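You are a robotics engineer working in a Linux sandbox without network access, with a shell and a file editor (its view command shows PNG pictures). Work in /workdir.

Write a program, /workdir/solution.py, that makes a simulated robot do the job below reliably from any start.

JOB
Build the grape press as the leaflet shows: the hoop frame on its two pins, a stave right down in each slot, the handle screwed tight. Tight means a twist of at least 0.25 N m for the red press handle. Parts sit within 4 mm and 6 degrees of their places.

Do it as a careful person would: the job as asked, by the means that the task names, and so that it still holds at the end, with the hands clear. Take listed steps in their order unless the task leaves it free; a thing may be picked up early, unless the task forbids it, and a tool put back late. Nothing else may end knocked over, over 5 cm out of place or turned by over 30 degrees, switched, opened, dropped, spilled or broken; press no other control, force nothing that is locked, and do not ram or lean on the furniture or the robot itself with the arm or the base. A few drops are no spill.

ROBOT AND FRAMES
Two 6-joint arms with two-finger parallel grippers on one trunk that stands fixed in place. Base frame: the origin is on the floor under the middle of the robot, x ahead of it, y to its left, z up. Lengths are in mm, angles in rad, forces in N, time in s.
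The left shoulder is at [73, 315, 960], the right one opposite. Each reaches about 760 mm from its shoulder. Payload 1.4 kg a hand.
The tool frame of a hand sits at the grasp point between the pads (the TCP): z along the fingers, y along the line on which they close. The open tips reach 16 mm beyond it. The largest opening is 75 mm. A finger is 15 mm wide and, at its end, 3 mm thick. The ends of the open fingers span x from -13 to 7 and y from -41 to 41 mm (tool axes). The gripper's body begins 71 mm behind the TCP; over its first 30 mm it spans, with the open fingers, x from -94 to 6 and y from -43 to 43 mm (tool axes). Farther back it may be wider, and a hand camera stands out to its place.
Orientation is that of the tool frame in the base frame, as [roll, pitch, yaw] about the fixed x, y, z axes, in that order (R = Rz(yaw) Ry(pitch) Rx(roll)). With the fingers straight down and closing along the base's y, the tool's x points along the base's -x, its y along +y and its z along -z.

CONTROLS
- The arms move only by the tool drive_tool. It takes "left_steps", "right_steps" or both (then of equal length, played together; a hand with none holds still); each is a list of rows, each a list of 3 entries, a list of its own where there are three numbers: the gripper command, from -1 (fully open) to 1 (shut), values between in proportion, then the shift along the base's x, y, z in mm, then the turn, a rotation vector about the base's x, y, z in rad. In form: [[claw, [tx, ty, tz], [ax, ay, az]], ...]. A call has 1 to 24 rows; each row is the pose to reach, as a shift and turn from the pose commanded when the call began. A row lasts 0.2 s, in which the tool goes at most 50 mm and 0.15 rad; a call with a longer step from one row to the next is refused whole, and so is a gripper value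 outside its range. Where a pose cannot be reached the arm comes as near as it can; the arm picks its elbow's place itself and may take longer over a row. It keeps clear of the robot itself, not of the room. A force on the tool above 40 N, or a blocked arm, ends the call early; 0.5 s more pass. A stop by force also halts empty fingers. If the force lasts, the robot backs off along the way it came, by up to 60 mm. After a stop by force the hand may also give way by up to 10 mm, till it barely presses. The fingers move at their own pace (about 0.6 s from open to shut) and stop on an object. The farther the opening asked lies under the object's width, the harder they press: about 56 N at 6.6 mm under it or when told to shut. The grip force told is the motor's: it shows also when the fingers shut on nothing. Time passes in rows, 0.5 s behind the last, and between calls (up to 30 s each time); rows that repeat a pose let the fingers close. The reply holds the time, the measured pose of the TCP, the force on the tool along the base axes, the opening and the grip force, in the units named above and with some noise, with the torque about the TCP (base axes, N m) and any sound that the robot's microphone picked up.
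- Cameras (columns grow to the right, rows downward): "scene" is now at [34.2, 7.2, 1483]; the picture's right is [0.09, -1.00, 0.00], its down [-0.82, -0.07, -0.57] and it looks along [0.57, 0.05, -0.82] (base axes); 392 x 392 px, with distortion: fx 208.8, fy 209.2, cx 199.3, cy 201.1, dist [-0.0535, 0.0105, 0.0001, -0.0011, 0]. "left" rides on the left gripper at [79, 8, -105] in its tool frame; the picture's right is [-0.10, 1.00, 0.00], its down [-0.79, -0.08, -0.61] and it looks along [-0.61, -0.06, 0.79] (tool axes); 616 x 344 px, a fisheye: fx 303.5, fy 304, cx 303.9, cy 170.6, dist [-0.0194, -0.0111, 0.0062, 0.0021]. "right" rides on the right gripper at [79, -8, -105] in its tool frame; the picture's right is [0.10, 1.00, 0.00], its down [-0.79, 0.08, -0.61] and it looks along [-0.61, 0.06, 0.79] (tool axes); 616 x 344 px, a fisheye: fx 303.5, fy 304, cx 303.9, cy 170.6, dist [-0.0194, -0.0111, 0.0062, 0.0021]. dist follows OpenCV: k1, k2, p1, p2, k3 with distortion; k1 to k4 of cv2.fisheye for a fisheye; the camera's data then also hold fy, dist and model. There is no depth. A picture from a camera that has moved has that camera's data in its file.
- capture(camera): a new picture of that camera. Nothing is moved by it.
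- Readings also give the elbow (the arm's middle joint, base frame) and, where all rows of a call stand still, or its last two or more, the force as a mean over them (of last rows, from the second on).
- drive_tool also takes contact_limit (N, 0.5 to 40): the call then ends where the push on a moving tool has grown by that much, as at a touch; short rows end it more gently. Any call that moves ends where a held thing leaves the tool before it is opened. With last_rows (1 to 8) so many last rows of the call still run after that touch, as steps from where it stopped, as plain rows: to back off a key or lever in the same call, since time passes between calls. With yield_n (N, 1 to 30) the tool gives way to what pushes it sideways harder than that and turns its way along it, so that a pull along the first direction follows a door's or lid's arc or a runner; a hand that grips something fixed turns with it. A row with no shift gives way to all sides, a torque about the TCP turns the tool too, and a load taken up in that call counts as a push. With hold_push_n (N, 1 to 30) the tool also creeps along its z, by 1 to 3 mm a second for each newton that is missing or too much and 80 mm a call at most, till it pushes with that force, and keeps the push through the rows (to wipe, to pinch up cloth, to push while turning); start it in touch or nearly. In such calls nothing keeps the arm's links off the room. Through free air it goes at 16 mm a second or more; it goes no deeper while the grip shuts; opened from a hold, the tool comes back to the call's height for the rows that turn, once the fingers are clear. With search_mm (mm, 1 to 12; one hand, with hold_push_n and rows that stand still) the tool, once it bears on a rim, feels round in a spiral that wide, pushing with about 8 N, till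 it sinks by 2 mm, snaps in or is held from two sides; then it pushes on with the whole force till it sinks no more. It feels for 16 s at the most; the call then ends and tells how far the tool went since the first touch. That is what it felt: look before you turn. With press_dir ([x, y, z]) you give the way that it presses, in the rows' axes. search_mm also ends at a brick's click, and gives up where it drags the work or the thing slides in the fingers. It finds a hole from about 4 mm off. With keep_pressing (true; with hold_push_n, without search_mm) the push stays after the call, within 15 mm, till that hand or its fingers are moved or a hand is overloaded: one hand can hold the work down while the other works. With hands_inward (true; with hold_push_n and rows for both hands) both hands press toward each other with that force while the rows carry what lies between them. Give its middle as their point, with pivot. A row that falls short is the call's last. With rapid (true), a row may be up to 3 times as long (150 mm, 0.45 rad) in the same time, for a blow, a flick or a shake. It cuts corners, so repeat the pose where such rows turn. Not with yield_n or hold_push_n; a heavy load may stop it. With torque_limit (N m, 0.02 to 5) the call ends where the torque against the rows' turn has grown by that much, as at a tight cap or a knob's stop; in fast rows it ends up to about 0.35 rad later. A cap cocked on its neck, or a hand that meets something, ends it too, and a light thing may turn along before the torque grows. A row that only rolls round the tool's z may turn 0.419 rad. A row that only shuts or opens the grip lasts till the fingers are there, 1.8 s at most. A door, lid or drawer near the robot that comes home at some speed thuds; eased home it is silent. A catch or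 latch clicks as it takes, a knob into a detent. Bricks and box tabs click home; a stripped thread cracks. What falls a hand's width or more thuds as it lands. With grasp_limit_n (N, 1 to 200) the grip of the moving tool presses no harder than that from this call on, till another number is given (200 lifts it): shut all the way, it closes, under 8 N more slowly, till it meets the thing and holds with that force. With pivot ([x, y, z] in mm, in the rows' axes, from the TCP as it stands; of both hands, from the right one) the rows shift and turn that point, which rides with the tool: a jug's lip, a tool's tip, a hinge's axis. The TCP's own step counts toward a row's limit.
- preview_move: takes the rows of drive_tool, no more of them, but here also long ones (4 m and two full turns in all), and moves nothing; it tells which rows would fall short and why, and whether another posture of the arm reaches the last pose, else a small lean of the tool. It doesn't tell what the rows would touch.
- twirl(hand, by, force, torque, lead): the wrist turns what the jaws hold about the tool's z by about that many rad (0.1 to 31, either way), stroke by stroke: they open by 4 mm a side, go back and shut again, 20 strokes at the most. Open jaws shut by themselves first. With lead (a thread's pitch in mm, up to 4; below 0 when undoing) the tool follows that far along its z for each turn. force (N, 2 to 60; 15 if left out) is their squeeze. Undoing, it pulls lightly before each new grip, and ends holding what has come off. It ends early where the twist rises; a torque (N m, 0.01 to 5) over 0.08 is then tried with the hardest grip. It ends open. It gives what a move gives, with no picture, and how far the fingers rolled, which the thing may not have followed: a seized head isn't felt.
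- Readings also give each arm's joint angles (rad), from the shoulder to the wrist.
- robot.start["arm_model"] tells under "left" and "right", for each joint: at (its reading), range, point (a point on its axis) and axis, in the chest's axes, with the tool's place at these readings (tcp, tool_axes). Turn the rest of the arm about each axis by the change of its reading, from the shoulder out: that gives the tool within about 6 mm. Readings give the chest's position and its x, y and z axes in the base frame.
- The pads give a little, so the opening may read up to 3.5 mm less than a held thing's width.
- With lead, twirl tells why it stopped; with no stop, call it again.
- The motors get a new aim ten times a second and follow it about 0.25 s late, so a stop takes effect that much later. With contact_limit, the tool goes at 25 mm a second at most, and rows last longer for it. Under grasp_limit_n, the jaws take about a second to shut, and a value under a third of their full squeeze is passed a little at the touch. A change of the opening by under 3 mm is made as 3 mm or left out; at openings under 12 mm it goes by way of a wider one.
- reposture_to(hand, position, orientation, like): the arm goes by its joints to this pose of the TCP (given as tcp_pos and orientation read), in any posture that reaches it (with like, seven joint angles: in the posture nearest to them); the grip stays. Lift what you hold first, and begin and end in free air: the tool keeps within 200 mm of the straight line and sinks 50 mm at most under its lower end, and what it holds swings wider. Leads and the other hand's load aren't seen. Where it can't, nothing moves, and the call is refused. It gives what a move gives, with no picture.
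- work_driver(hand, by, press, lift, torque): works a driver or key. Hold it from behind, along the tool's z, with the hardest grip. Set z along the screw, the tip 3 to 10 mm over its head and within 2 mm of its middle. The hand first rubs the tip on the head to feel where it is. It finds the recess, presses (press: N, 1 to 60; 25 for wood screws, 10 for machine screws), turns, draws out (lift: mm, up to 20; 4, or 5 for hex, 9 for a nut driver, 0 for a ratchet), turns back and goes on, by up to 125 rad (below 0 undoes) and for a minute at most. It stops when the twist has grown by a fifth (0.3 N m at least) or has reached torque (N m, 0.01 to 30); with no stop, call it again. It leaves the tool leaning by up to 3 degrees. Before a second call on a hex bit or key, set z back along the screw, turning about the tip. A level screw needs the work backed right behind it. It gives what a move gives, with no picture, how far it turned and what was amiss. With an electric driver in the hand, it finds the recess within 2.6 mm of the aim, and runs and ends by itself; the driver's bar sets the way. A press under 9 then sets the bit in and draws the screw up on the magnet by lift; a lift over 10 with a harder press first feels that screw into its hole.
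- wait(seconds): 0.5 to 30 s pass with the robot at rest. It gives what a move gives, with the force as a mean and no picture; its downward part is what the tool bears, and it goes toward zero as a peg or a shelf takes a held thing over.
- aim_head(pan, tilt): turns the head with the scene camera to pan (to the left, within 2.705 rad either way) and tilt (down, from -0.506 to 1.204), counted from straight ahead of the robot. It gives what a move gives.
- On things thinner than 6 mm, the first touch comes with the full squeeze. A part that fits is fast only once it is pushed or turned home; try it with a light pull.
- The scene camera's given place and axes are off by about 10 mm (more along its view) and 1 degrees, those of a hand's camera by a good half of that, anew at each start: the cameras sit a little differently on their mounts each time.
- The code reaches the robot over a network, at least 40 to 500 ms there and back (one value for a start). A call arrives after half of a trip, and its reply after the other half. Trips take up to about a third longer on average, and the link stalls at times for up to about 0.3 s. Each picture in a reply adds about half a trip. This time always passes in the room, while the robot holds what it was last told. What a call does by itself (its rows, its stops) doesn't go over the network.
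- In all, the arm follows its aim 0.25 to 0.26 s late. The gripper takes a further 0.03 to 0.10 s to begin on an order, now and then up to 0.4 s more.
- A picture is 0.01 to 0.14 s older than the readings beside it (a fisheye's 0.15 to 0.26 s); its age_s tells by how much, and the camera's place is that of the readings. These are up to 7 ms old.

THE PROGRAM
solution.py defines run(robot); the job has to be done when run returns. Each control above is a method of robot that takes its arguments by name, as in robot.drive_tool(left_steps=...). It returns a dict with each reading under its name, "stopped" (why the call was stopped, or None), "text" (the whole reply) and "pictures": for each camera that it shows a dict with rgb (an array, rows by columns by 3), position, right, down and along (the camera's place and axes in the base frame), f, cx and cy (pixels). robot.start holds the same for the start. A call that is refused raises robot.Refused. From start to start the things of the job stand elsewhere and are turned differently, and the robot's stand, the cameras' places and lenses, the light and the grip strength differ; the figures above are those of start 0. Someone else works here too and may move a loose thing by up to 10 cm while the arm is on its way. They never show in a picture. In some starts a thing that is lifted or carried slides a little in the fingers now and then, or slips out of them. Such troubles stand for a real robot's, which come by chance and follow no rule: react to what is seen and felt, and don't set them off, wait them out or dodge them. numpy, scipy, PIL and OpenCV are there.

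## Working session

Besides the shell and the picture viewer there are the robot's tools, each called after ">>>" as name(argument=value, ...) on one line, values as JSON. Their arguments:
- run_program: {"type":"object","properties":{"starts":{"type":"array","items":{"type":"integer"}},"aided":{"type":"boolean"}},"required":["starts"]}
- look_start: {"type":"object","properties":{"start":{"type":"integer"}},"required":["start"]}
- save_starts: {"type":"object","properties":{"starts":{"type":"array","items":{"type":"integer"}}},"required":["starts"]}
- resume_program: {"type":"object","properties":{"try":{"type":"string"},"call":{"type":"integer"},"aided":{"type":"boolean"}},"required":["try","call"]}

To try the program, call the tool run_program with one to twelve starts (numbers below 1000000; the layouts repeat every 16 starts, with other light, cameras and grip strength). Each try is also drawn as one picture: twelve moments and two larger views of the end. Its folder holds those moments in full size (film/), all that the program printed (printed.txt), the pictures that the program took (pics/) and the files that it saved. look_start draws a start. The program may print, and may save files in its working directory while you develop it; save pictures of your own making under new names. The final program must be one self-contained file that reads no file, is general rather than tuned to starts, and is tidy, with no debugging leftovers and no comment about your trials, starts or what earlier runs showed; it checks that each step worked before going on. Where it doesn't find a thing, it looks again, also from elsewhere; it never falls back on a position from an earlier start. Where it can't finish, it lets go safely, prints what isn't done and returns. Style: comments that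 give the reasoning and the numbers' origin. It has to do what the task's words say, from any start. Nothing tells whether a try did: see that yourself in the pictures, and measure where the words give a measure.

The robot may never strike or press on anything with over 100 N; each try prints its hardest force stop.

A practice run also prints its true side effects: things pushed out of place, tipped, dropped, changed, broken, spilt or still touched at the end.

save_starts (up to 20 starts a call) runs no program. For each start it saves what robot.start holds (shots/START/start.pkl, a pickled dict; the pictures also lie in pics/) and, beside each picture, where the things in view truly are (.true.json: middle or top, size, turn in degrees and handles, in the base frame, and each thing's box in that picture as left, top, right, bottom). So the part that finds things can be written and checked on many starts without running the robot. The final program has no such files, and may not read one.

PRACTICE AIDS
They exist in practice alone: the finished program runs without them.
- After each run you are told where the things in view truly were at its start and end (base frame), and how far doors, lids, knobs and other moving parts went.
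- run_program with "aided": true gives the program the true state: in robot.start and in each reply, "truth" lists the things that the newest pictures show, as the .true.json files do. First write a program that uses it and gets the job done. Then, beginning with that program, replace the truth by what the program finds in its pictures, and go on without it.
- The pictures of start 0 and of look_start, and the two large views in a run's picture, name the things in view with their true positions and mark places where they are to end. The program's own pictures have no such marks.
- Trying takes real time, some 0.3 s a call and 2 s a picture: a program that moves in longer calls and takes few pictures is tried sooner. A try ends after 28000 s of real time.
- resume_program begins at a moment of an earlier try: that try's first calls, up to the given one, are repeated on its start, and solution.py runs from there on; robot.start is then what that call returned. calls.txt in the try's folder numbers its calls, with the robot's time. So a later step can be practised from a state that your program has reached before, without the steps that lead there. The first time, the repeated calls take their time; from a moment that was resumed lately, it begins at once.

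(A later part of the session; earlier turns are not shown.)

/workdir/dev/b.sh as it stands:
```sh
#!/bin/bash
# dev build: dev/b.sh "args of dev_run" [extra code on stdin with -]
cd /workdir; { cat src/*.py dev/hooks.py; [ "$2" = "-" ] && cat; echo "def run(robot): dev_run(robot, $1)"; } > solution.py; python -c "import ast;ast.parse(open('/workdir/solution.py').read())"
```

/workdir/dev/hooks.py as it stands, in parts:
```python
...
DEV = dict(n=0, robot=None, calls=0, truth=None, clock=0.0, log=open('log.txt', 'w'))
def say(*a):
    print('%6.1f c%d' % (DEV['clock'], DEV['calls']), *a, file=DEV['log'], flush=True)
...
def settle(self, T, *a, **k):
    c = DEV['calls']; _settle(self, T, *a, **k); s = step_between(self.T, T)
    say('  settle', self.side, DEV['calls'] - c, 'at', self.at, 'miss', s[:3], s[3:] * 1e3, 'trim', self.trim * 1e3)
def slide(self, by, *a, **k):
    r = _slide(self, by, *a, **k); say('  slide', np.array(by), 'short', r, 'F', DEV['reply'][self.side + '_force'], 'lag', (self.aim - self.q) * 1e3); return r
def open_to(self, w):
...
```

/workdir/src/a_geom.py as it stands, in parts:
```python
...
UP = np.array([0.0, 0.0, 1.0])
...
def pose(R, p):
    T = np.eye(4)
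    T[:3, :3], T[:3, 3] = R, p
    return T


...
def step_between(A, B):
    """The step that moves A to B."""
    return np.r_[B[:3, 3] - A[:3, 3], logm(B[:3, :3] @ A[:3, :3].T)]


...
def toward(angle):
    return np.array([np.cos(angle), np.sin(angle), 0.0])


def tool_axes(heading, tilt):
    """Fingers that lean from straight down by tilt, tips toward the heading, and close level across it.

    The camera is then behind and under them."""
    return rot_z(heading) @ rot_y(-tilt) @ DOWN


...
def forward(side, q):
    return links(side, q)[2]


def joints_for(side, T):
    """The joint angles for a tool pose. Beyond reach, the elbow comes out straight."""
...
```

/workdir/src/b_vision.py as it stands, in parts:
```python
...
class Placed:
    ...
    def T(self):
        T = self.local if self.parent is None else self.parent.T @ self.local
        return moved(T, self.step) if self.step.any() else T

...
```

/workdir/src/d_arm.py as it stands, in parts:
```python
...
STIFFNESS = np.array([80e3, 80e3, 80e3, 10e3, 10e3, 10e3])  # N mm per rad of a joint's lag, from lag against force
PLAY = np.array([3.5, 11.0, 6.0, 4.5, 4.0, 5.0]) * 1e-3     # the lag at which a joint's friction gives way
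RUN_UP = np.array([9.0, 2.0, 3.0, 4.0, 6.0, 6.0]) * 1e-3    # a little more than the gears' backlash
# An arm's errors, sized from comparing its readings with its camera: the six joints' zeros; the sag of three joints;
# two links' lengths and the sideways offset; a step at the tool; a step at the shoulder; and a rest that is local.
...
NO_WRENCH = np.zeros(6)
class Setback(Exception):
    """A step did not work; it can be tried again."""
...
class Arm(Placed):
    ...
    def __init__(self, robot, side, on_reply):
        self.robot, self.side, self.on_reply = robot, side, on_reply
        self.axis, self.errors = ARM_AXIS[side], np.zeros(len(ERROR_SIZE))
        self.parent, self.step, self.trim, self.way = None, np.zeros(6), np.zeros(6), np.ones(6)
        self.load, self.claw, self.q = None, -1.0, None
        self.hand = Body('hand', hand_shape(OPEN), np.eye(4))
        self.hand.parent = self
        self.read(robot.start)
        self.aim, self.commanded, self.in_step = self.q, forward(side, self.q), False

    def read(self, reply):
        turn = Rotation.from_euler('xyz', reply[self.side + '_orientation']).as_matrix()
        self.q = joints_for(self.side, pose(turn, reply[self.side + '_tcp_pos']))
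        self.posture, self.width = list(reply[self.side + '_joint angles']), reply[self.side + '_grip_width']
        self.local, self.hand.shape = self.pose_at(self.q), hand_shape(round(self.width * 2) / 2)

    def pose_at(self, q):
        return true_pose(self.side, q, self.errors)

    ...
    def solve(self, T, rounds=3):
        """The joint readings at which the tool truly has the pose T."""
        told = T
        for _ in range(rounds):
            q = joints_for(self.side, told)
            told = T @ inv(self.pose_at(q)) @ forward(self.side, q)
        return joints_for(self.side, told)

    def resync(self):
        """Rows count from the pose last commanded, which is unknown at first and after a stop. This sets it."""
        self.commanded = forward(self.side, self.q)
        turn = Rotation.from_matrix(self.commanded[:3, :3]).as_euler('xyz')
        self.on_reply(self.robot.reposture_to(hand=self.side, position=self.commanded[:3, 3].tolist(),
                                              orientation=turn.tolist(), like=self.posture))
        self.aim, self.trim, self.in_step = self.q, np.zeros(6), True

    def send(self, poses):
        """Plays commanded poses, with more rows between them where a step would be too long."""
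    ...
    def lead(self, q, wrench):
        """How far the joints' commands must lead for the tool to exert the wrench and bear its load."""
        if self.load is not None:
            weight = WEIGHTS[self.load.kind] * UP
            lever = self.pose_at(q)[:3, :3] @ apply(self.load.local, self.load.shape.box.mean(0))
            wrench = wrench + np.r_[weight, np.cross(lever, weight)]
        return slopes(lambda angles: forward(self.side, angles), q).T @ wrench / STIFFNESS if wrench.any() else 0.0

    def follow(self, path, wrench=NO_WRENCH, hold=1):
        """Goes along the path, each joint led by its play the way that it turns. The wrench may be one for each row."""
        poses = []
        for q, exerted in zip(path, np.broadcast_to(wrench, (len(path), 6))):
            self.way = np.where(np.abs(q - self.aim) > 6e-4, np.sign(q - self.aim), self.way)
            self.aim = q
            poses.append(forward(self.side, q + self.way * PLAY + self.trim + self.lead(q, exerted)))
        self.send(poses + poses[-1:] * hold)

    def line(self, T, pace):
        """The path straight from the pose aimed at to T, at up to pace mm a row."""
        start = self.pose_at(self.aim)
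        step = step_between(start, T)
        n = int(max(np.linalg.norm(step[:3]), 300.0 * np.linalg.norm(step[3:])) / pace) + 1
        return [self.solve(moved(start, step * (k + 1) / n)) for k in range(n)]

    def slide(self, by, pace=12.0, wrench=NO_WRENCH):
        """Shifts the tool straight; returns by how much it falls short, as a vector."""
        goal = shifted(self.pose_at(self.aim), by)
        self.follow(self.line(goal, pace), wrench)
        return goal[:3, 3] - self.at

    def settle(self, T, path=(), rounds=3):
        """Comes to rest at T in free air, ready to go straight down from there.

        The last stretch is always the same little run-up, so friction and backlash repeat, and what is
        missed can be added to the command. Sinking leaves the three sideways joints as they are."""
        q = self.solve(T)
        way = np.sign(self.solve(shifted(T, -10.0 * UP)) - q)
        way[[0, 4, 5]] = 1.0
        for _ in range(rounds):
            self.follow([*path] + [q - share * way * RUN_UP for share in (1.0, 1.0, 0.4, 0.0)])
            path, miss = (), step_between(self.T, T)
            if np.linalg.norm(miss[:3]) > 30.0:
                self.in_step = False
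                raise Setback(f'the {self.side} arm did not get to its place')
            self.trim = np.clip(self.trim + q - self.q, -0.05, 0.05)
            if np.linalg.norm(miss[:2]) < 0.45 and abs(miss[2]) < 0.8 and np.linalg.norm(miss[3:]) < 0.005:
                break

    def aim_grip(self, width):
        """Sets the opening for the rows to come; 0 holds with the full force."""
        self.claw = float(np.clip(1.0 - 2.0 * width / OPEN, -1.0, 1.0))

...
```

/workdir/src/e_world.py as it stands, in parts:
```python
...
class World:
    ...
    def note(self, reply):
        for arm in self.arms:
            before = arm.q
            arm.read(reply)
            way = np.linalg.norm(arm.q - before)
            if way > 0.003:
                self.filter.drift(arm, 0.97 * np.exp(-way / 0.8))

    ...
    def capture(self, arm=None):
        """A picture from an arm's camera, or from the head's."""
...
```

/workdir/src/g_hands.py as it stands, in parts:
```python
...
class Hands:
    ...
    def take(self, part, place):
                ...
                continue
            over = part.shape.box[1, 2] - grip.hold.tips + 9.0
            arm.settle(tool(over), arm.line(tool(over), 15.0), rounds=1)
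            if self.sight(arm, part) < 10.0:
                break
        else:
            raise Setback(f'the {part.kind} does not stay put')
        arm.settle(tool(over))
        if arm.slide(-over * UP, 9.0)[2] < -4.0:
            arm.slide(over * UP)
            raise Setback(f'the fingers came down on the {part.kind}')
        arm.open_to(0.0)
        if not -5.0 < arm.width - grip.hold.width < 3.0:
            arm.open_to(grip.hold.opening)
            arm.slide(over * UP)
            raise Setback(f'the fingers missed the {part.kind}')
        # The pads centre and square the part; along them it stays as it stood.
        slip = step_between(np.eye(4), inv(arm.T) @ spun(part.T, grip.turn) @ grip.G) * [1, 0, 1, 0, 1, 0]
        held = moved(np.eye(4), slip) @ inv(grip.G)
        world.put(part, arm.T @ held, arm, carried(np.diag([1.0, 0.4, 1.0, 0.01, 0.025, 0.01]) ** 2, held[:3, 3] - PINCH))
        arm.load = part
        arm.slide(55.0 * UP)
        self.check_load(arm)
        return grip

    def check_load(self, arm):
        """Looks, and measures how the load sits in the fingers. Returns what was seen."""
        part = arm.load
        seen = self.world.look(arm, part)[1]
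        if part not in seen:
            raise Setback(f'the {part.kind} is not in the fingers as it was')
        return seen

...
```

```bash
cd /workdir; cut -c12-150 runs/014_start7/log.txt | sed 's/  */ /g'
```

```text
==== end
ose 480 0.45 880 [-17.6 34.8 83. 36.6 2.7 5.5] [ 1. 1. 1. -1. 1. 1.] dq/10mm [ 0. 10.5 24.1 -34.5 0. 0. ]
 [ 3.3 13.8 -3.2 1.4 0.1 -0.2]
 [ 4.2 12.6 1.3 -0.2 2.8 5. ]
 [ 4.4 10. 5.7 1.6 3.5 5.5]
 [ 5. 11.8 -2.5 -0.5 4.5 4.1]
 [ 4.6 13.3 0.4 -0.1 3.3 5.5]
B [ 4.1 13. 3.6 0.8 6.8 3.3]
B [ 4.4 15.8 1.4 -2. 4.2 6. ]
B [ 5.7 14.4 -0.6 1.7 3. 4.3]
C [4.5 6.4 3.8 6.3 5.3 3.6]
C [ 2.9 10. -2.6 0.1 5.2 3.5]
C [ 4.5 11.5 4.6 2.1 3.2 3.3]
C [ 3.4 8.8 -1.2 3.6 3.5 5.9]
D [ 3.1 14.8 2.6 1. 8.1 1.5]
D [ 2.8 18.1 -4.2 -3.7 6.5 4.6]
D [ 3. 14.7 0.3 -1.4 5.9 5.7]
D [ 3. 13.3 -4. -2.7 7.9 3. ]
S 0 [ 1.7 11.5 -2.5 -1.7 5.8 0.7] pos [ 1.8 -0.5 8.5 6.2 -1.8 4.3]
S 2 [ 3. 13.5 -0.5 0.3 8.1 3.4] pos [ 2.5 -0.5 8.5 6.2 -2.1 3.6]
S 4 [ 2.4 10.5 -0.1 0.9 8.4 4.8] pos [ 5.1 4.5 10.1 7.6 -0.4 4.2]
S 6 [3.7 8.3 1.4 3.7 5.5 1.7] pos [ 5.8 8.7 10.6 6.8 4.5 9.3]
S 8 [ 3.6 10.6 1.5 2.2 7.8 4.9] pos [ 7.9 8.4 12.5 10.3 4.2 8.1]
S 10 [4. 8.9 6.1 5.4 5.7 1.8] pos [ 9.5 12.1 9.9 9.1 8.3 13.2]
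S 12 [ 4.4 12.8 -0.4 0.9 7.6 3.4] pos [11.1 10.2 18.4 15.6 8.4 13.6]
S 8 [ 2. 7.9 -2.7 -1.2 3. -2.1] pos [ 9.5 11.1 16.7 13.7 9. 15.1]
S 4 [-0.7 3.8 -4. -0.9 1.5 -5.5] pos [ 8.2 11.2 14. 9.4 6.5 14.5]
S 0 [-2.1 1.5 -9.8 -0.9 -2.2 -5.7] pos [ 5.6 9.5 15.8 5.4 6.2 10.7]
S -4 [ -2.2 -2.2 -10.2 -3.4 -3.9 -4. ] pos [ 1.7 9.2 12.2 3.9 3.9 5. ]
S -8 [ -3.3 -7.2 -10.3 -1. -3.8 -4.5] pos [-1.2 10.2 8.3 -2.5 -0.2 1.5]
S -12 [ -2.1 -10.9 -12.9 -5.2 -8. -4.1] pos [-6.4 9.9 6.9 -2.3 -0. -2.9]
S -16 [ -5.2 -14.9 -12. -5.4 -1.5 -5.2] pos [ -7.3 9.9 2. -6.1 -10.5 -5.8]
S -20 [ -2.3 -18. -3.4 2.4 -6.9 -7.2] pos [-14.2 9. -10.6 -17.9 -9.1 -7.8]
S -24 [ -3.8 -10.4 -5.8 -6.1 -3. -5.5] pos [-16.7 -2.6 -12.2 -13.4 -17. -13.5]
S -28 [ -4.5 -12.8 -10.2 -4. -5.6 -5.5] pos [-20. -4.2 -11.8 -19.5 -18.4 -17.5]
S -32 [ -2. -16.3 -7.2 -0.6 -9. -6.3] pos [-26.5 -4.7 -18.8 -26.9 -19. -20.7]
S -36 [ -4.5 -17. -8.6 -2.3 -2.8 -7. ] pos [-28. -8. -21.4 -29.2 -29.2 -24. ]
pose 560 0.7 960 [-18.1 39.3 62.6 38.2 4.2 5.1] [ 1. -1. 1. -1. 1. 1.] dq/10mm [ 0. -0.6 40.6 -40. 0. 0. ]
A [ 5.6 13.4 6.6 5.4 0.2 -1.2]
A [ 5.9 12.7 -3.1 2.3 -1.3 3.2]
A [ 1.5 13.8 0.7 5.6 8. 4.6]
A [ 4. 13.5 3.9 3.6 9. 3.8]
B [ 2.6 16.6 3.1 2.8 7.5 7.1]
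B [ 4.8 17. 3.4 1.4 2.9 -1.2]
B [ 6.5 15.8 13. 9.8 3.1 4.5]
B [ 6.2 16. 7.1 2.8 2.6 1.7]
C [ 3.2 16.4 2.7 3.8 3.9 0.6]
C [ 4.2 15.4 -1.4 -3.7 3.6 1.8]
C [ 3.1 15.5 5.8 3.6 4.6 1.4]
C [ 3.8 14.1 -0.4 -2.2 2.9 -1.4]
D [ 6.1 18. 1.6 0.8 2.9 1.1]
D [ 6.1 19.1 8.8 5.2 -1.9 1.8]
D [ 5.2 21.5 7.2 4.3 0.8 1.8]
D [ 4.1 16. 0.1 -1.8 4.2 1.2]
S 0 [ 4.3 17.5 -0.4 -1.6 5.5 1.3] pos [-0.8 -6.5 6.4 6.1 -1.5 3.7]
S 2 [ 3.2 18.4 0.7 -1.3 7.4 3.4] pos [ 2.3 -5.4 7.3 7.8 -1.4 3.6]
S 4 [ 5.3 19.5 4. 2.8 0.9 1.6] pos [ 2.2 -4.5 6. 5.7 7.1 7.4]
S 6 [ 3.9 14.4 1.5 -0.8 2.8 3.8] pos [ 5.6 2.6 10.5 11.3 7.2 7.2]
S 8 [ 3.6 12.4 -3.4 -4.6 3.6 0.1] pos [ 7.9 6.6 17.4 17.1 8.4 12.9]
S 10 [ 3.6 14.3 0.1 -1. 5.7 2.2] pos [ 9.9 6.7 15.9 15.5 8.3 12.8]
S 12 [ 3.4 15.5 1. -0.8 3.1 5.2] pos [12.1 7.5 17. 17.3 12.9 11.8]
S 8 [ 0.9 12. -2.6 -1.1 1. -1. ] pos [10.6 7. 16.6 13.6 11. 14. ]
S 4 [ -0.3 5.6 -12.9 -8.2 -1.4 0.4] pos [ 7.8 9.4 22.9 16.7 9.4 8.6]
S 0 [ -3.2 1.5 -15.5 -9.9 -2.2 -3.8] pos [ 6.7 9.5 21.5 14.4 6.2 8.8]
S -4 [-2.5 -1.7 -5.6 2. -4.4 -2.4] pos [ 2. 8.7 7.6 -1.5 4.4 3.4]
S -8 [-3.3 -4.7 -7.2 -1. -4.7 -2. ] pos [-1.2 7.7 5.2 -2.5 0.7 -1. ]
S -12 [ -2.7 -9. -12.5 -6. -7.9 -2.6] pos [-5.8 8. 6.5 -1.5 -0.1 -4.4]
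S -16 [ -3.4 -11.3 -8.3 0.2 -8.5 -5.5] pos [ -9.1 6.3 -1.7 -11.7 -3.5 -5.5]
S -20 [ -2.3 -14.8 -12.3 -4.7 -8.1 -8. ] pos [-14.2 5.8 -1.7 -10.8 -7.9 -7. ]
S -24 [ -4.4 -18.1 -18.8 -11.4 -4.1 -7.4] pos [-16.1 5.1 0.8 -8.1 -15.9 -11.6]
S -28 [ -1.3 -17.5 -22. -15.2 -8. -7.1] pos [-23.2 0.5 -0. -8.3 -16. -15.9]
S -32 [ -2.9 -10.6 -6.7 -6.2 -5.6 -4. ] pos [-25.6 -10.4 -19.3 -21.3 -22.4 -23. ]
S -36 [ -3.2 -12.7 -7.8 -7.4 -7.4 -5.5] pos [-29.3 -12.3 -22.2 -24.1 -24.6 -25.5]
pose 380 0.15 900 [-16.9 27.2 88.2 56.1 0.8 5.4] [ 1. 1. 1. -1. 1. 1.] dq/10mm [ 0. 8.6 27.8 -36.4 0. 0. ]
A [5. 8.5 7.6 4.9 2.2 2.3]
A [ 6. 11.9 0.2 -2.6 2.4 1.9]
A [ 6.4 9.1 -4.8 -1.3 0.2 -0.1]
A [ 5.3 10.5 -6.3 -1.9 0.6 0.1]
B [ 6.7 10.4 3.2 -3.4 4.7 2.5]
B [5.4 9.1 6.1 3.2 5.7 3.6]
B [ 7.2 13.8 -0.3 -2.7 1.6 2.9]
B [ 3. 12.1 -3.5 -8.6 6.9 5.5]
C [ 5.1 8.5 4.7 -0.1 3.5 3.1]
C [ 6.5 7.3 -3.5 -0.8 2.5 2.4]
C [ 4.4 8.3 -0.2 -0.3 6.1 -0. ]
C [ 7.3 11.9 3.1 1.1 2.6 3.5]
D [ 5.7 9.7 -0.9 0.7 5.8 4.8]
D [ 4.9 14.5 -0.5 -2.3 5.6 0.2]
D [ 4.1 9.5 -6.9 -5.2 2.7 2.4]
D [5. 7.6 2.9 0.8 3.9 3.8]
S 0 [3.3 5.8 2.5 2.8 4.9 2.7] pos [ 0.2 5.2 3.5 1.7 -0.9 2.3]
S 2 [3.9 7.6 4.8 4.9 7.1 6.1] pos [ 1.6 5.4 3.2 1.6 -1.1 0.9]
S 4 [ 4.1 10.4 4.5 3.5 7.9 1. ] pos [3.4 4.6 5.5 5. 0.1 8. ]
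S 6 [ 4.3 11.5 3.5 -0.3 8.2 0.9] pos [ 5.2 5.5 8.5 10.8 1.8 10.1]
S 8 [ 5.9 11.3 1.4 -1.7 2.4 2.2] pos [ 5.6 7.7 12.6 14.2 9.6 10.8]
S 10 [5.7 6.8 1.4 0.7 5.3 4.3] pos [ 7.8 14.2 14.6 13.8 8.7 10.7]
S 12 [ 6.1 6.6 4.5 4.1 4.3 -3. ] pos [ 9.4 16.4 13.5 12.4 11.7 20. ]
 S 8 [ 2.4 3.3 0.1 -2.1 2.7 -2.3] pos [ 9.1 15.7 13.9 14.6 9.3 15.3]
 S 4 [ 1.1 0.5 -5.3 -8.2 -1.3 -5.1] pos [ 6.4 14.5 15.3 16.7 9.3 14.1]
 S 0 [ 0.2 -3.8 -7.8 -6.8 -6.8 -8.2] pos [ 3.3 14.8 13.8 11.3 10.8 13.2]
 S -4 [ -1.9 -7.4 -11.5 -10.8 -5.9 -5.2] pos [ 1.4 14.4 13.5 11.3 5.9 6.2]
 S -8 [ -1.3 -10.5 -16. -8.4 -8.8 -5.9] pos [-3.2 13.5 14. 4.9 4.8 2.9]
 S -12 [ -3.6 -13.1 -13.1 -5.7 -7.3 -4.6] pos [-4.9 12.1 7.1 -1.8 -0.7 -2.4]
 S -16 [ -2.3 -15.4 -11.4 -6.8 -6. -4.8] pos [-10.2 10.4 1.4 -4.7 -6. -6.2]
 S -20 [ -1.4 -13.3 -10.5 -6.2 -4.9 -4.7] pos [-15.1 4.3 -3.5 -9.3 -11.1 -10.3]
 S -24 [ 0.7 -14. -7.1 -3.5 -8.7 -4.8] pos [-21.2 1. -10.9 -16. -11.3 -14.2]
 S -28 [ -1.7 -11. -11.7 -5.5 -8. -8.4] pos [-22.8 -6. -10.3 -18. -16. -14.6]
 S -32 [ -2.5 -11.5 -12.9 -6.5 -4.9 -3.7] pos [-26. -9.5 -13.1 -21. -23.1 -23.3]
 S -36 [ -2.1 -12.1 -15.3 -7.5 -10.3 -9.1] pos [-30.4 -12.9 -14.7 -24. -21.7 -21.9]
```

```bash
cd /workdir; head -c 1500 runs/014_start7/calls.txt; dev/b.sh "last=-1, then=exp" - <<'E'
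def exp(job):
    w=job.world; arm=w.arms[1]; rng=np.random.default_rng(0)
    for a in w.arms: a.resync()
    r,t,z=560,.7,960
    q=joints_for('right',pose(tool_axes(-.2,t),arm.axis+r*toward(-.3)+z*UP))
    q0=arm.aim; n=int(np.abs(q-q0).max()/.07)+3
    arm.follow([q0+(q-q0)*k/n for k in range(1,n+1)])
    say(DEV['reply']['text'])
    def rep(tag,c):
        R=DEV['reply']; j=np.array(R['right_joint angles'])[[0,1,3,4,5,6]]
        say(tag,'cmd',(c-q)*1e3,'ik',(arm.q-q)*1e3,'J',(j-j0)*1e3,R['right_tcp_pos'],R['right_orientation'])
    j0=np.array(DEV['reply']['right_joint angles'])[[0,1,3,4,5,6]]; c=joints_for('right',arm.commanded)
    for k in range(4): w.note(arm.robot.wait(seconds=.5)); rep('wait',c)
    for k in range(4): arm.send([arm.commanded]*2); rep('hold',c)
    for k in range(2): w.note(arm.robot.capture(camera='right')) if 0 else None
    say(list(arm.robot.capture(camera='right')))
    for k in list(range(0,25,2))+list(range(20,-9,-4)):
        c2=c+np.array([0,0,1,0,0,0])*k*1e-3; arm.send([forward('right',c2)]*2); rep('elb',c2)
E
```

```text
1 0.9 s reposture_to
2 1.9 s reposture_to
3 6.7 s drive_tool
4 11.5 s drive_tool
5 13.3 s drive_tool
6 15.1 s drive_tool
7 16.9 s drive_tool
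8 18.7 s drive_tool
9 20.5 s drive_tool
10 22.3 s drive_tool
11 24.1 s drive_tool
12 25.9 s drive_tool
13 28.1 s drive_tool
14 30.6 s drive_tool
15 32.8 s drive_tool
16 35.0 s drive_tool
17 37.2 s drive_tool
18 39.4 s drive_tool
19 41.6 s drive_tool
20 43.8 s drive_tool
21 45.0 s drive_tool
22 46.2 s drive_tool
23 47.4 s drive_tool
24 48.6 s drive_tool
25 49.8 s drive_tool
26 51.0 s drive_tool
27 52.1 s drive_tool
28 53.4 s drive_tool
29 54.6 s drive_tool
30 55.8 s drive_tool
31 57.0 s drive_tool
32 58.2 s drive_tool
33 59.4 s drive_tool
34 60.6 s drive_tool
35 61.8 s drive_tool
36 63.0 s drive_tool
37 64.2 s drive_tool
38 65.4 s drive_tool
39 66.6 s drive_tool
40 69.2 s drive_tool
41 71.0 s drive_tool
42 73.0 s drive_tool
43 74.8 s drive_tool
44 76.6 s drive_tool
45 78.4 s drive_tool
46 80.2 s drive_tool
47 82.0 s drive_tool
48 83.8 s drive_tool
49 86.0 s drive_tool
50 88.2 s drive_tool
51 90.4 s drive_tool
52 92.6 s drive_tool
53 94.8 s drive_tool
54 97.0 s drive_tool
55 99.2 s drive_tool
56 101.3 s drive_tool
57 102.5 s drive_tool
58 103.8 s drive_tool
59 105.0 s drive_tool
60 106.2 s drive_tool
61 107.4 s drive_tool
62 108.6 s drive_tool
63 109.8 s drive_tool
64 111.0 s drive_tool
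65 112.2 s drive_tool
66 113.4 s drive_tool
67 114.6 s drive_tool
68 115.8 s drive_tool
69 117.0 s drive_tool
70 118.2 s drive_tool
71 119.4 s drive_tool
7
```

>>> run_program(starts=[7])

```text
start 7: the program ran to its end; ended at 42 s after 33 calls; force stops 0; side effects: none; picture: runs/015_start7/film.png
truly, at the start (base frame, mm): grape press base middle [408.0, 57.0, 830.0], turned -88.0 degrees; steel strainer middle [536.0, -158.0, 751.0], turned 174.0 degrees; round pressing board middle [484.0, -389.0, 755.0], turned 129.0 degrees; pressing block middle [418.0, -136.0, 749.0], turned -83.0 degrees; pressing block middle [342.0, -186.0, 749.0], turned -107.0 degrees; pressing block middle [258.0, -170.0, 749.0], turned 64.0 degrees; brass thrust collar middle [456.0, -264.0, 751.0], turned -69.0 degrees; slotted hoop frame middle [490.0, 339.0, 782.0], turned -97.0 degrees; oak stave middle [263.0, 443.0, 802.0], turned -81.0 degrees; oak stave middle [269.0, 402.0, 802.0], turned -81.0 degrees; oak stave middle [276.0, 360.0, 802.0], turned -81.0 degrees; oak stave middle [282.0, 319.0, 802.0], turned -81.0 degrees; oak stave middle [288.0, 277.0, 802.0], turned -81.0 degrees; oak stave middle [295.0, 236.0, 802.0], turned -81.0 degrees; oak stave middle [315.0, 451.0, 802.0], turned -81.0 degrees; oak stave middle [321.0, 410.0, 802.0], turned -81.0 degrees
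truly, at the end (base frame, mm): grape press base middle [408.0, 57.0, 830.0], turned -88.0 degrees; steel strainer middle [536.0, -158.0, 751.0], turned 174.0 degrees; round pressing board middle [484.0, -389.0, 755.0], turned 129.0 degrees; pressing block middle [418.0, -136.0, 749.0], turned -83.0 degrees; pressing block middle [342.0, -186.0, 749.0], turned -107.0 degrees; pressing block middle [258.0, -170.0, 749.0], turned 64.0 degrees; brass thrust collar middle [456.0, -264.0, 751.0], turned -69.0 degrees; slotted hoop frame middle [490.0, 339.0, 782.0], turned -97.0 degrees; oak stave middle [263.0, 443.0, 802.0], turned -81.0 degrees; oak stave middle [269.0, 402.0, 802.0], turned -81.0 degrees; oak stave middle [276.0, 360.0, 802.0], turned -81.0 degrees; oak stave middle [282.0, 319.0, 802.0], turned -81.0 degrees; oak stave middle [288.0, 277.0, 802.0], turned -81.0 degrees; oak stave middle [295.0, 236.0, 802.0], turned -81.0 degrees; oak stave middle [315.0, 451.0, 802.0], turned -81.0 degrees; oak stave middle [321.0, 410.0, 802.0], turned -81.0 degrees
```

```bash
cd /workdir; cut -c1-250 runs/015_start7/log.txt | sed 's/  */ /g'
```

```text
 0.0 c0 ===== end
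 6.7 c3 clock: 6.7
left_tcp_pos: [300.9, 253.7, 1004.3]
left_orientation: [-3.135, -0.002, 3.141]
left_force: [0.8, 0.8, 0.7]
left_wrist_torque: [0.01, -0.01, -0.02]
left_grip_width: 74.9
left_grip_force: 0.0
left_joint angles: [0.157, 0.066, 0.0, 1.66, 1.415, 1.564, 0.157]
left_elbow: [96.9, 293.9, 1222.7]
right_tcp_pos: [595.6, -466.7, 961.0]
right_orientation: [3.14, 0.701, 2.939]
right_force: [1.3, -0.9, 0.8]
right_wrist_torque: [0.0, 0.0, -0.01]
right_grip_width: 74.9
right_grip_force: 0.1
right_joint angles: [-0.318, 0.689, 0.0, 1.084, 0.67, 1.496, -0.089]
right_elbow: [238.8, -359.1, 1163.9]
right joints allow a turn about the tool's z of: [2.094, -1.92]
chest position: [-0.0, 0.0, 959.9]
chest axes: [[1.0, 0.0, 0.0], [0.0, 1.0, 0.0], [0.0, 0.0, 1.0]]
head pan, tilt: [0.047, 1.066]
 8.0 c4 wait cmd [-3.5 11. -6. -4.5 4. 5. ] ik [ -2.1 5.1 -11.6 6.7 1.3 -0.4] J [ 0. 0. 0. 0. -2. 0.] [595.6, -466.7, 960.8] [3.14, 0.7, 2.939]
 9.2 c5 wait cmd [-3.5 11. -6. -4.5 4. 5. ] ik [ -2.1 5.1 -11.6 6.7 1.3 -0.4] J [ 0. 0. 0. 0. -2. 0.] [595.6, -466.7, 960.8] [3.14, 0.7, 2.939]
 10.5 c6 wait cmd [-3.5 11. -6. -4.5 4. 5. ] ik [ -2.1 5.1 -11.6 6.7 1.3 -0.4] J [ 0. 0. 0. 0. -2. 0.] [595.6, -466.7, 960.8] [3.14, 0.7, 2.939]
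 11.8 c7 wait cmd [-3.5 11. -6. -4.5 4. 5. ] ik [ -2.1 5.1 -11.6 6.7 1.3 -0.4] J [ 0. 0. 0. 0. -2. 0.] [595.6, -466.7, 960.8] [3.14, 0.7, 2.939]
 13.0 c8 hold cmd [-3.5 11. -6. -4.5 4. 5. ] ik [ -2.1 5.1 -11.6 6.7 1.3 -0.4] J [ 0. 0. 0. 0. -2. 0.] [595.6, -466.7, 960.8] [3.14, 0.7, 2.939]
 14.2 c9 hold cmd [-3.5 11. -6. -4.5 4. 5. ] ik [ -2.1 5.1 -11.6 6.7 1.3 -0.4] J [ 0. 0. 0. 0. -2. 0.] [595.6, -466.7, 960.8] [3.14, 0.7, 2.939]
 15.4 c10 hold cmd [-3.5 11. -6. -4.5 4. 5. ] ik [ -2.1 5.1 -11.6 6.7 1.3 -0.4] J [ 0. 0. 0. 0. -2. 0.] [595.6, -466.7, 960.8] [3.14, 0.7, 2.939]
 16.6 c11 hold cmd [-3.5 11. -6. -4.5 4. 5. ] ik [ -2.1 5.1 -11.6 6.7 1.3 -0.4] J [ 0. 0. 0. 0. -2. 0.] [595.6, -466.7, 960.8] [3.14, 0.7, 2.939]
 16.6 c12 ['stopped', 'text', 'taken', 'pictures']
 18.3 c13 elb cmd [-3.5 11. -6. -4.5 4. 5. ] ik [ -2.3 5.2 -11.9 6.8 1.4 -0.2] J [ 0. 0. 0. 0. -2. 0.] [595.6, -466.8, 960.8] [3.14, 0.7, 2.939]
 19.5 c14 elb cmd [-3.5 11. -4. -4.5 4. 5. ] ik [-2. 4.3 -9.8 3.6 1.4 -0.6] J [ 0. 0. 0. -2. -2. 0.] [595.9, -466.7, 960.9] [3.14, 0.702, 2.939]
 20.7 c15 elb cmd [-3.5 11. -2. -4.5 4. 5. ] ik [-2.4 4.4 -4.4 -1.9 1.6 -0.3] J [ 0. 2. 5. -5. -2. 0.] [595.9, -466.9, 959.5] [3.14, 0.702, 2.939]
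 21.9 c16 elb cmd [-3.5 11. 0. -4.5 4. 5. ] ik [-2.3 3.1 0.2 -7.3 1.8 -0.5] J [ 0. 2. 7. -9. -2. 0.] [596.1, -466.9, 959.1] [3.14, 0.704, 2.939]
 23.1 c17 elb cmd [-3.5 11. 2. -4.5 4. 5. ] ik [-3.3 2.6 10.1 -5.5 2.1 5.7] J [ 0. 2. 16. -9. -2. -4.] [593.6, -466.9, 955.5] [-3.14, 0.693, 2.945]
 24.2 c18 elb cmd [-3.5 11. 4. -4.5 4. 5. ] ik [-2.3 4.3 6.7 -5.8 1.6 4.7] J [ 0. 2. 16. -10. 0. -4.] [594.5, -466.6, 955.9] [-3.14, 0.695, 2.945]
 25.4 c19 elb cmd [-3.5 11. 6. -4.5 4. 5. ] ik [-1.8 4.4 6.5 -5.7 1.3 4.4] J [ 0. 2. 16. -10. 0. -4.] [594.6, -466.4, 955.9] [-3.14, 0.695, 2.945]
 26.6 c20 elb cmd [-3.5 11. 8. -4.5 4. 5. ] ik [-2.9 3.6 9.6 -3.7 3.6 4. ] J [ 0. 2. 16. -7. -2. -4.] [593.5, -466.3, 955.0] [3.14, 0.691, 2.943]
 27.9 c21 elb cmd [-3.5 11. 10. -4.5 4. 5. ] ik [-2.7 3.4 9.8 -3.8 3.4 3.9] J [ 0. 2. 16. -7. -2. -4.] [593.5, -466.2, 955.0] [3.14, 0.691, 2.943]
 29.0 c22 elb cmd [-3.5 11. 12. -4.5 4. 5. ] ik [-3.1 5.3 9.7 -3.6 3.5 4.3] J [ 0. 2. 21. -9. -2. -4.] [593.4, -466.4, 954.0] [3.14, 0.689, 2.943]
 30.2 c23 elb cmd [-3.5 11. 14. -4.5 4. 5. ] ik [-3.6 5.7 12.3 -3.6 3.5 4.9] J [ 0. 2. 24. -10. -2. -4.] [592.8, -466.5, 952.8] [3.14, 0.686, 2.943]
 31.4 c24 elb cmd [-3.5 11. 16. -4.5 4. 5. ] ik [-2.2 4.8 14.6 -5.3 1.1 4.6] J [ 0. 2. 24. -10. 0. -4.] [592.8, -466.1, 952.6] [-3.141, 0.686, 2.944]
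 32.7 c25 elb cmd [-3.5 11. 18. -4.5 4. 5. ] ik [-3.5 5.4 13.9 -2.7 5.2 5. ] J [ 0. 2. 24. -9. -4. -4.] [592.4, -466.0, 952.3] [3.138, 0.684, 2.943]
 33.9 c26 elb cmd [-3.5 11. 14. -4.5 4. 5. ] ik [-3.2 3.1 16.8 -7.4 4.7 6. ] J [ 0. 2. 23. -10. -4. -4.] [592.8, -466.1, 953.0] [3.14, 0.688, 2.945]
 35.0 c27 elb cmd [-3.5 11. 10. -4.5 4. 5. ] ik [-3.2 3.9 13.4 -2.9 3.3 4.6] J [ 0. 2. 21. -7. -4. -4.] [592.5, -466.2, 953.3] [3.14, 0.686, 2.943]
 36.3 c28 elb cmd [-3.5 11. 6. -4.5 4. 5. ] ik [-2.7 4.5 12.4 -2.5 2.9 4.2] J [ 0. 2. 21. -7. -4. -4.] [592.7, -466.0, 953.3] [3.14, 0.686, 2.943]
 37.5 c29 elb cmd [-3.5 11. 2. -4.5 4. 5. ] ik [-2.9 5.4 -7.9 2.8 3.4 4.8] J [ 0. 4. 0. -2. -4. -4.] [595.6, -467.0, 959.7] [-3.141, 0.7, 2.945]
 38.6 c30 elb cmd [-3.5 11. -2. -4.5 4. 5. ] ik [-3.4 5.8 -8.3 5. 4.8 5.4] J [ 0. 4. 2. -2. -4. -4.] [595.2, -467.0, 959.4] [3.141, 0.698, 2.945]
 39.9 c31 elb cmd [-3.5 11. -6. -4.5 4. 5. ] ik [-3. 6.5 -9.4 0.3 4.2 4. ] J [ 0. 4. -2. -3. -4. -4.] [596.4, -467.2, 960.0] [-3.142, 0.703, 2.944]
 41.1 c32 elb cmd [ -3.5 11. -10. -4.5 4. 5. ] ik [-3.3 6.2 -9.3 0.5 4.3 4.2] J [ 0. 4. -2. -3. -4. -4.] [596.3, -467.3, 960.1] [-3.142, 0.703, 2.944]
 42.3 c33 elb cmd [ -3.5 11. -14. -4.5 4. 5. ] ik [ -2.7 4.7 -12.1 0.8 4.8 4.9] J [ 0. 4. -5. -3. -4. -4.] [596.9, -467.1, 961.9] [3.142, 0.707, 2.946]
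```

```bash
cd /workdir; python - <<'E'
s=open('src/d_arm.py').read()
s=s.replace("""PLAY = np.array([3.5, 11.0, 6.0, 4.5, 4.0, 5.0]) * 1e-3     # the lag at which a joint's friction gives way
RUN_UP = np.array([9.0, 2.0, 3.0, 4.0, 6.0, 6.0]) * 1e-3    # a little more than the gears' backlash
""","""# By how much friction holds each joint behind its command, turning backward and forward, as measured at rest.
LAGS = np.array([[-3.0, -13.0, -9.0, -1.0, -5.5, -5.0], [4.0, 11.5, 2.5, 4.5, 4.5, 3.0]]) * 1e-3
RUN_UP = np.array([10.0, 0.0, 0.0, 0.0, 9.0, 9.0]) * 1e-3  # more than the backlash of the joints that bear no weight
""")
s=s.replace("""        self.parent, self.step, self.trim, self.way = None, np.zeros(6), np.zeros(6), np.ones(6)
""","""        self.parent, self.step, self.lags, self.turned = None, np.zeros(6), LAGS.copy(), np.zeros(6)
""")
s=s.replace("self.aim, self.trim, self.in_step = self.q, np.zeros(6), True","self.aim, self.in_step = self.q, True")
a=s.index("    def follow("); b=s.index("    def line(")
s=s[:a]+'''    def follow(self, path, wrench=NO_WRENCH, hold=1):
        """Goes along the path, each joint led by its lag. The wrench may be one for each row."""
        poses = []
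        for q, exerted in zip(path, np.broadcast_to(wrench, (len(path), 6))):
            change, self.aim = q - self.aim, q
            back = (change * self.turned < 0.0) & (np.abs(change) > 6e-4)
            self.turned = np.where(back, change, self.turned + np.copysign(change, self.turned))  # since it last reversed
            lag = np.where(self.turned < 0.0, *self.lags)
            lag[1] *= 0.1 + 0.9 * np.linalg.norm((forward(self.side, q)[:3, 3] - self.axis)[:2]) / 480.0  # grows with the load
            poses.append(forward(self.side, q + lag + self.lead(q, exerted)))
        self.send(poses + poses[-1:] * hold)

    def learn_lags(self):
        """To be called at rest in free air. The joints stick and slip, so one miss counts only in part."""
        ran = np.abs(self.turned) > np.where(RUN_UP > 0.0, 0.005, 0.025)
        self.lags[(self.turned >= 0.0).astype(int), np.arange(6)] += 0.3 * ran * np.clip(self.aim - self.q, -0.008, 0.008)

'''+s[b:]
a=s.index("    def settle("); b=s.index("    def aim_grip(")
s=s[:a]+'''    def settle(self, T, path=(), rounds=4):
        """Comes to rest at T in free air, ready to go straight down from there.

        The three sideways joints always come from the same side, so their backlash repeats. Sinking leaves
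        them as they are, so the run-up is repeated till they stand right."""
        q = self.solve(T)
        for _ in range(rounds):
            self.follow([*path] + [q - share * RUN_UP for share in (1.0, 1.0, 0.6, 0.3, 0.0)])
            if np.linalg.norm(T[:3, 3] - self.at) > 30.0:
                self.in_step = False
                raise Setback(f'the {self.side} arm did not get to its place')
            self.learn_lags()
            path, miss = (), step_between(self.pose_at(np.where(RUN_UP > 0.0, self.q, q)), T)
            if np.linalg.norm(miss[:3]) < 0.8 and np.linalg.norm(miss[3:]) < 0.006:
                break

'''+s[b:]
open('src/d_arm.py','w').write(s)
s=open('src/e_world.py').read()
s=s.replace("0.97 * np.exp(-way / 0.8)","0.9 * np.exp(-way / 0.8)")
open('src/e_world.py','w').write(s)
s=open('src/g_hands.py').read()
s=s.replace("if arm.slide(-over * UP, 9.0)[2] < -4.0:","if arm.slide(-over * UP, 9.0)[2] < -6.5:")
s=s.replace("""        arm.slide(55.0 * UP)
        self.check_load(arm)""","""        arm.slide(55.0 * UP)
        self.check_load(arm)""")
open('src/g_hands.py','w').write(s)
s=open('dev/hooks.py').read()
s=s.replace("'trim', self.trim * 1e3)","'lag', (self.aim - self.q) * 1e3)")
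open('dev/hooks.py','w').write(s)
E
dev/b.sh "last=6"
```

```text
(no output)
```

>>> run_program(starts=[7], aided=true)

```text
start 7: the program ran to its end; ended at 304 s after 132 calls; force stops 0; side effects: none; picture: runs/016_start7/film.png
truly, at the start (base frame, mm): grape press base middle [408.0, 57.0, 830.0], turned -88.0 degrees; steel strainer middle [536.0, -158.0, 751.0], turned 174.0 degrees; round pressing board middle [484.0, -389.0, 755.0], turned 129.0 degrees; pressing block middle [418.0, -136.0, 749.0], turned -83.0 degrees; pressing block middle [342.0, -186.0, 749.0], turned -107.0 degrees; pressing block middle [258.0, -170.0, 749.0], turned 64.0 degrees; brass thrust collar middle [456.0, -264.0, 751.0], turned -69.0 degrees; slotted hoop frame middle [490.0, 339.0, 782.0], turned -97.0 degrees; oak stave middle [263.0, 443.0, 802.0], turned -81.0 degrees; oak stave middle [269.0, 402.0, 802.0], turned -81.0 degrees; oak stave middle [276.0, 360.0, 802.0], turned -81.0 degrees; oak stave middle [282.0, 319.0, 802.0], turned -81.0 degrees; oak stave middle [288.0, 277.0, 802.0], turned -81.0 degrees; oak stave middle [295.0, 236.0, 802.0], turned -81.0 degrees; oak stave middle [315.0, 451.0, 802.0], turned -81.0 degrees; oak stave middle [321.0, 410.0, 802.0], turned -81.0 degrees
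truly, at the end (base frame, mm): grape press base middle [408.0, 57.0, 830.0], turned -88.0 degrees; steel strainer middle [419.0, 58.0, 785.0], turned -158.0 degrees; round pressing board middle [419.0, 59.0, 811.0], turned -175.0 degrees; pressing block middle [417.0, 56.0, 871.0], turned -87.0 degrees; pressing block middle [417.0, 57.0, 853.0], turned -176.0 degrees; pressing block middle [418.0, 59.0, 835.0], turned 92.0 degrees; brass thrust collar middle [456.0, -264.0, 751.0], turned -69.0 degrees; slotted hoop frame middle [418.0, 58.0, 816.0], turned -89.0 degrees; oak stave middle [263.0, 443.0, 802.0], turned -81.0 degrees; oak stave middle [269.0, 402.0, 802.0], turned -81.0 degrees; oak stave middle [276.0, 360.0, 802.0], turned -81.0 degrees; oak stave middle [282.0, 319.0, 802.0], turned -81.0 degrees; oak stave middle [288.0, 277.0, 802.0], turned -81.0 degrees; oak stave middle [295.0, 236.0, 802.0], turned -81.0 degrees; oak stave middle [315.0, 451.0, 802.0], turned -81.0 degrees; oak stave middle [321.0, 410.0, 802.0], turned -81.0 degrees
release 44.0 short [ 0.1 -1.1 -8. ]
release 12.0 short [ 0.9 -2.1 -6.4]
release 0.0 short [ 0.5 -0.9 -4.4]
release 1.0 short [ 0.3 -1.  -4.2]
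release 1.0 short [-0.4 -1.3  1.1]
release 0.0 short [-1.5 -1.5 -3.5]
```

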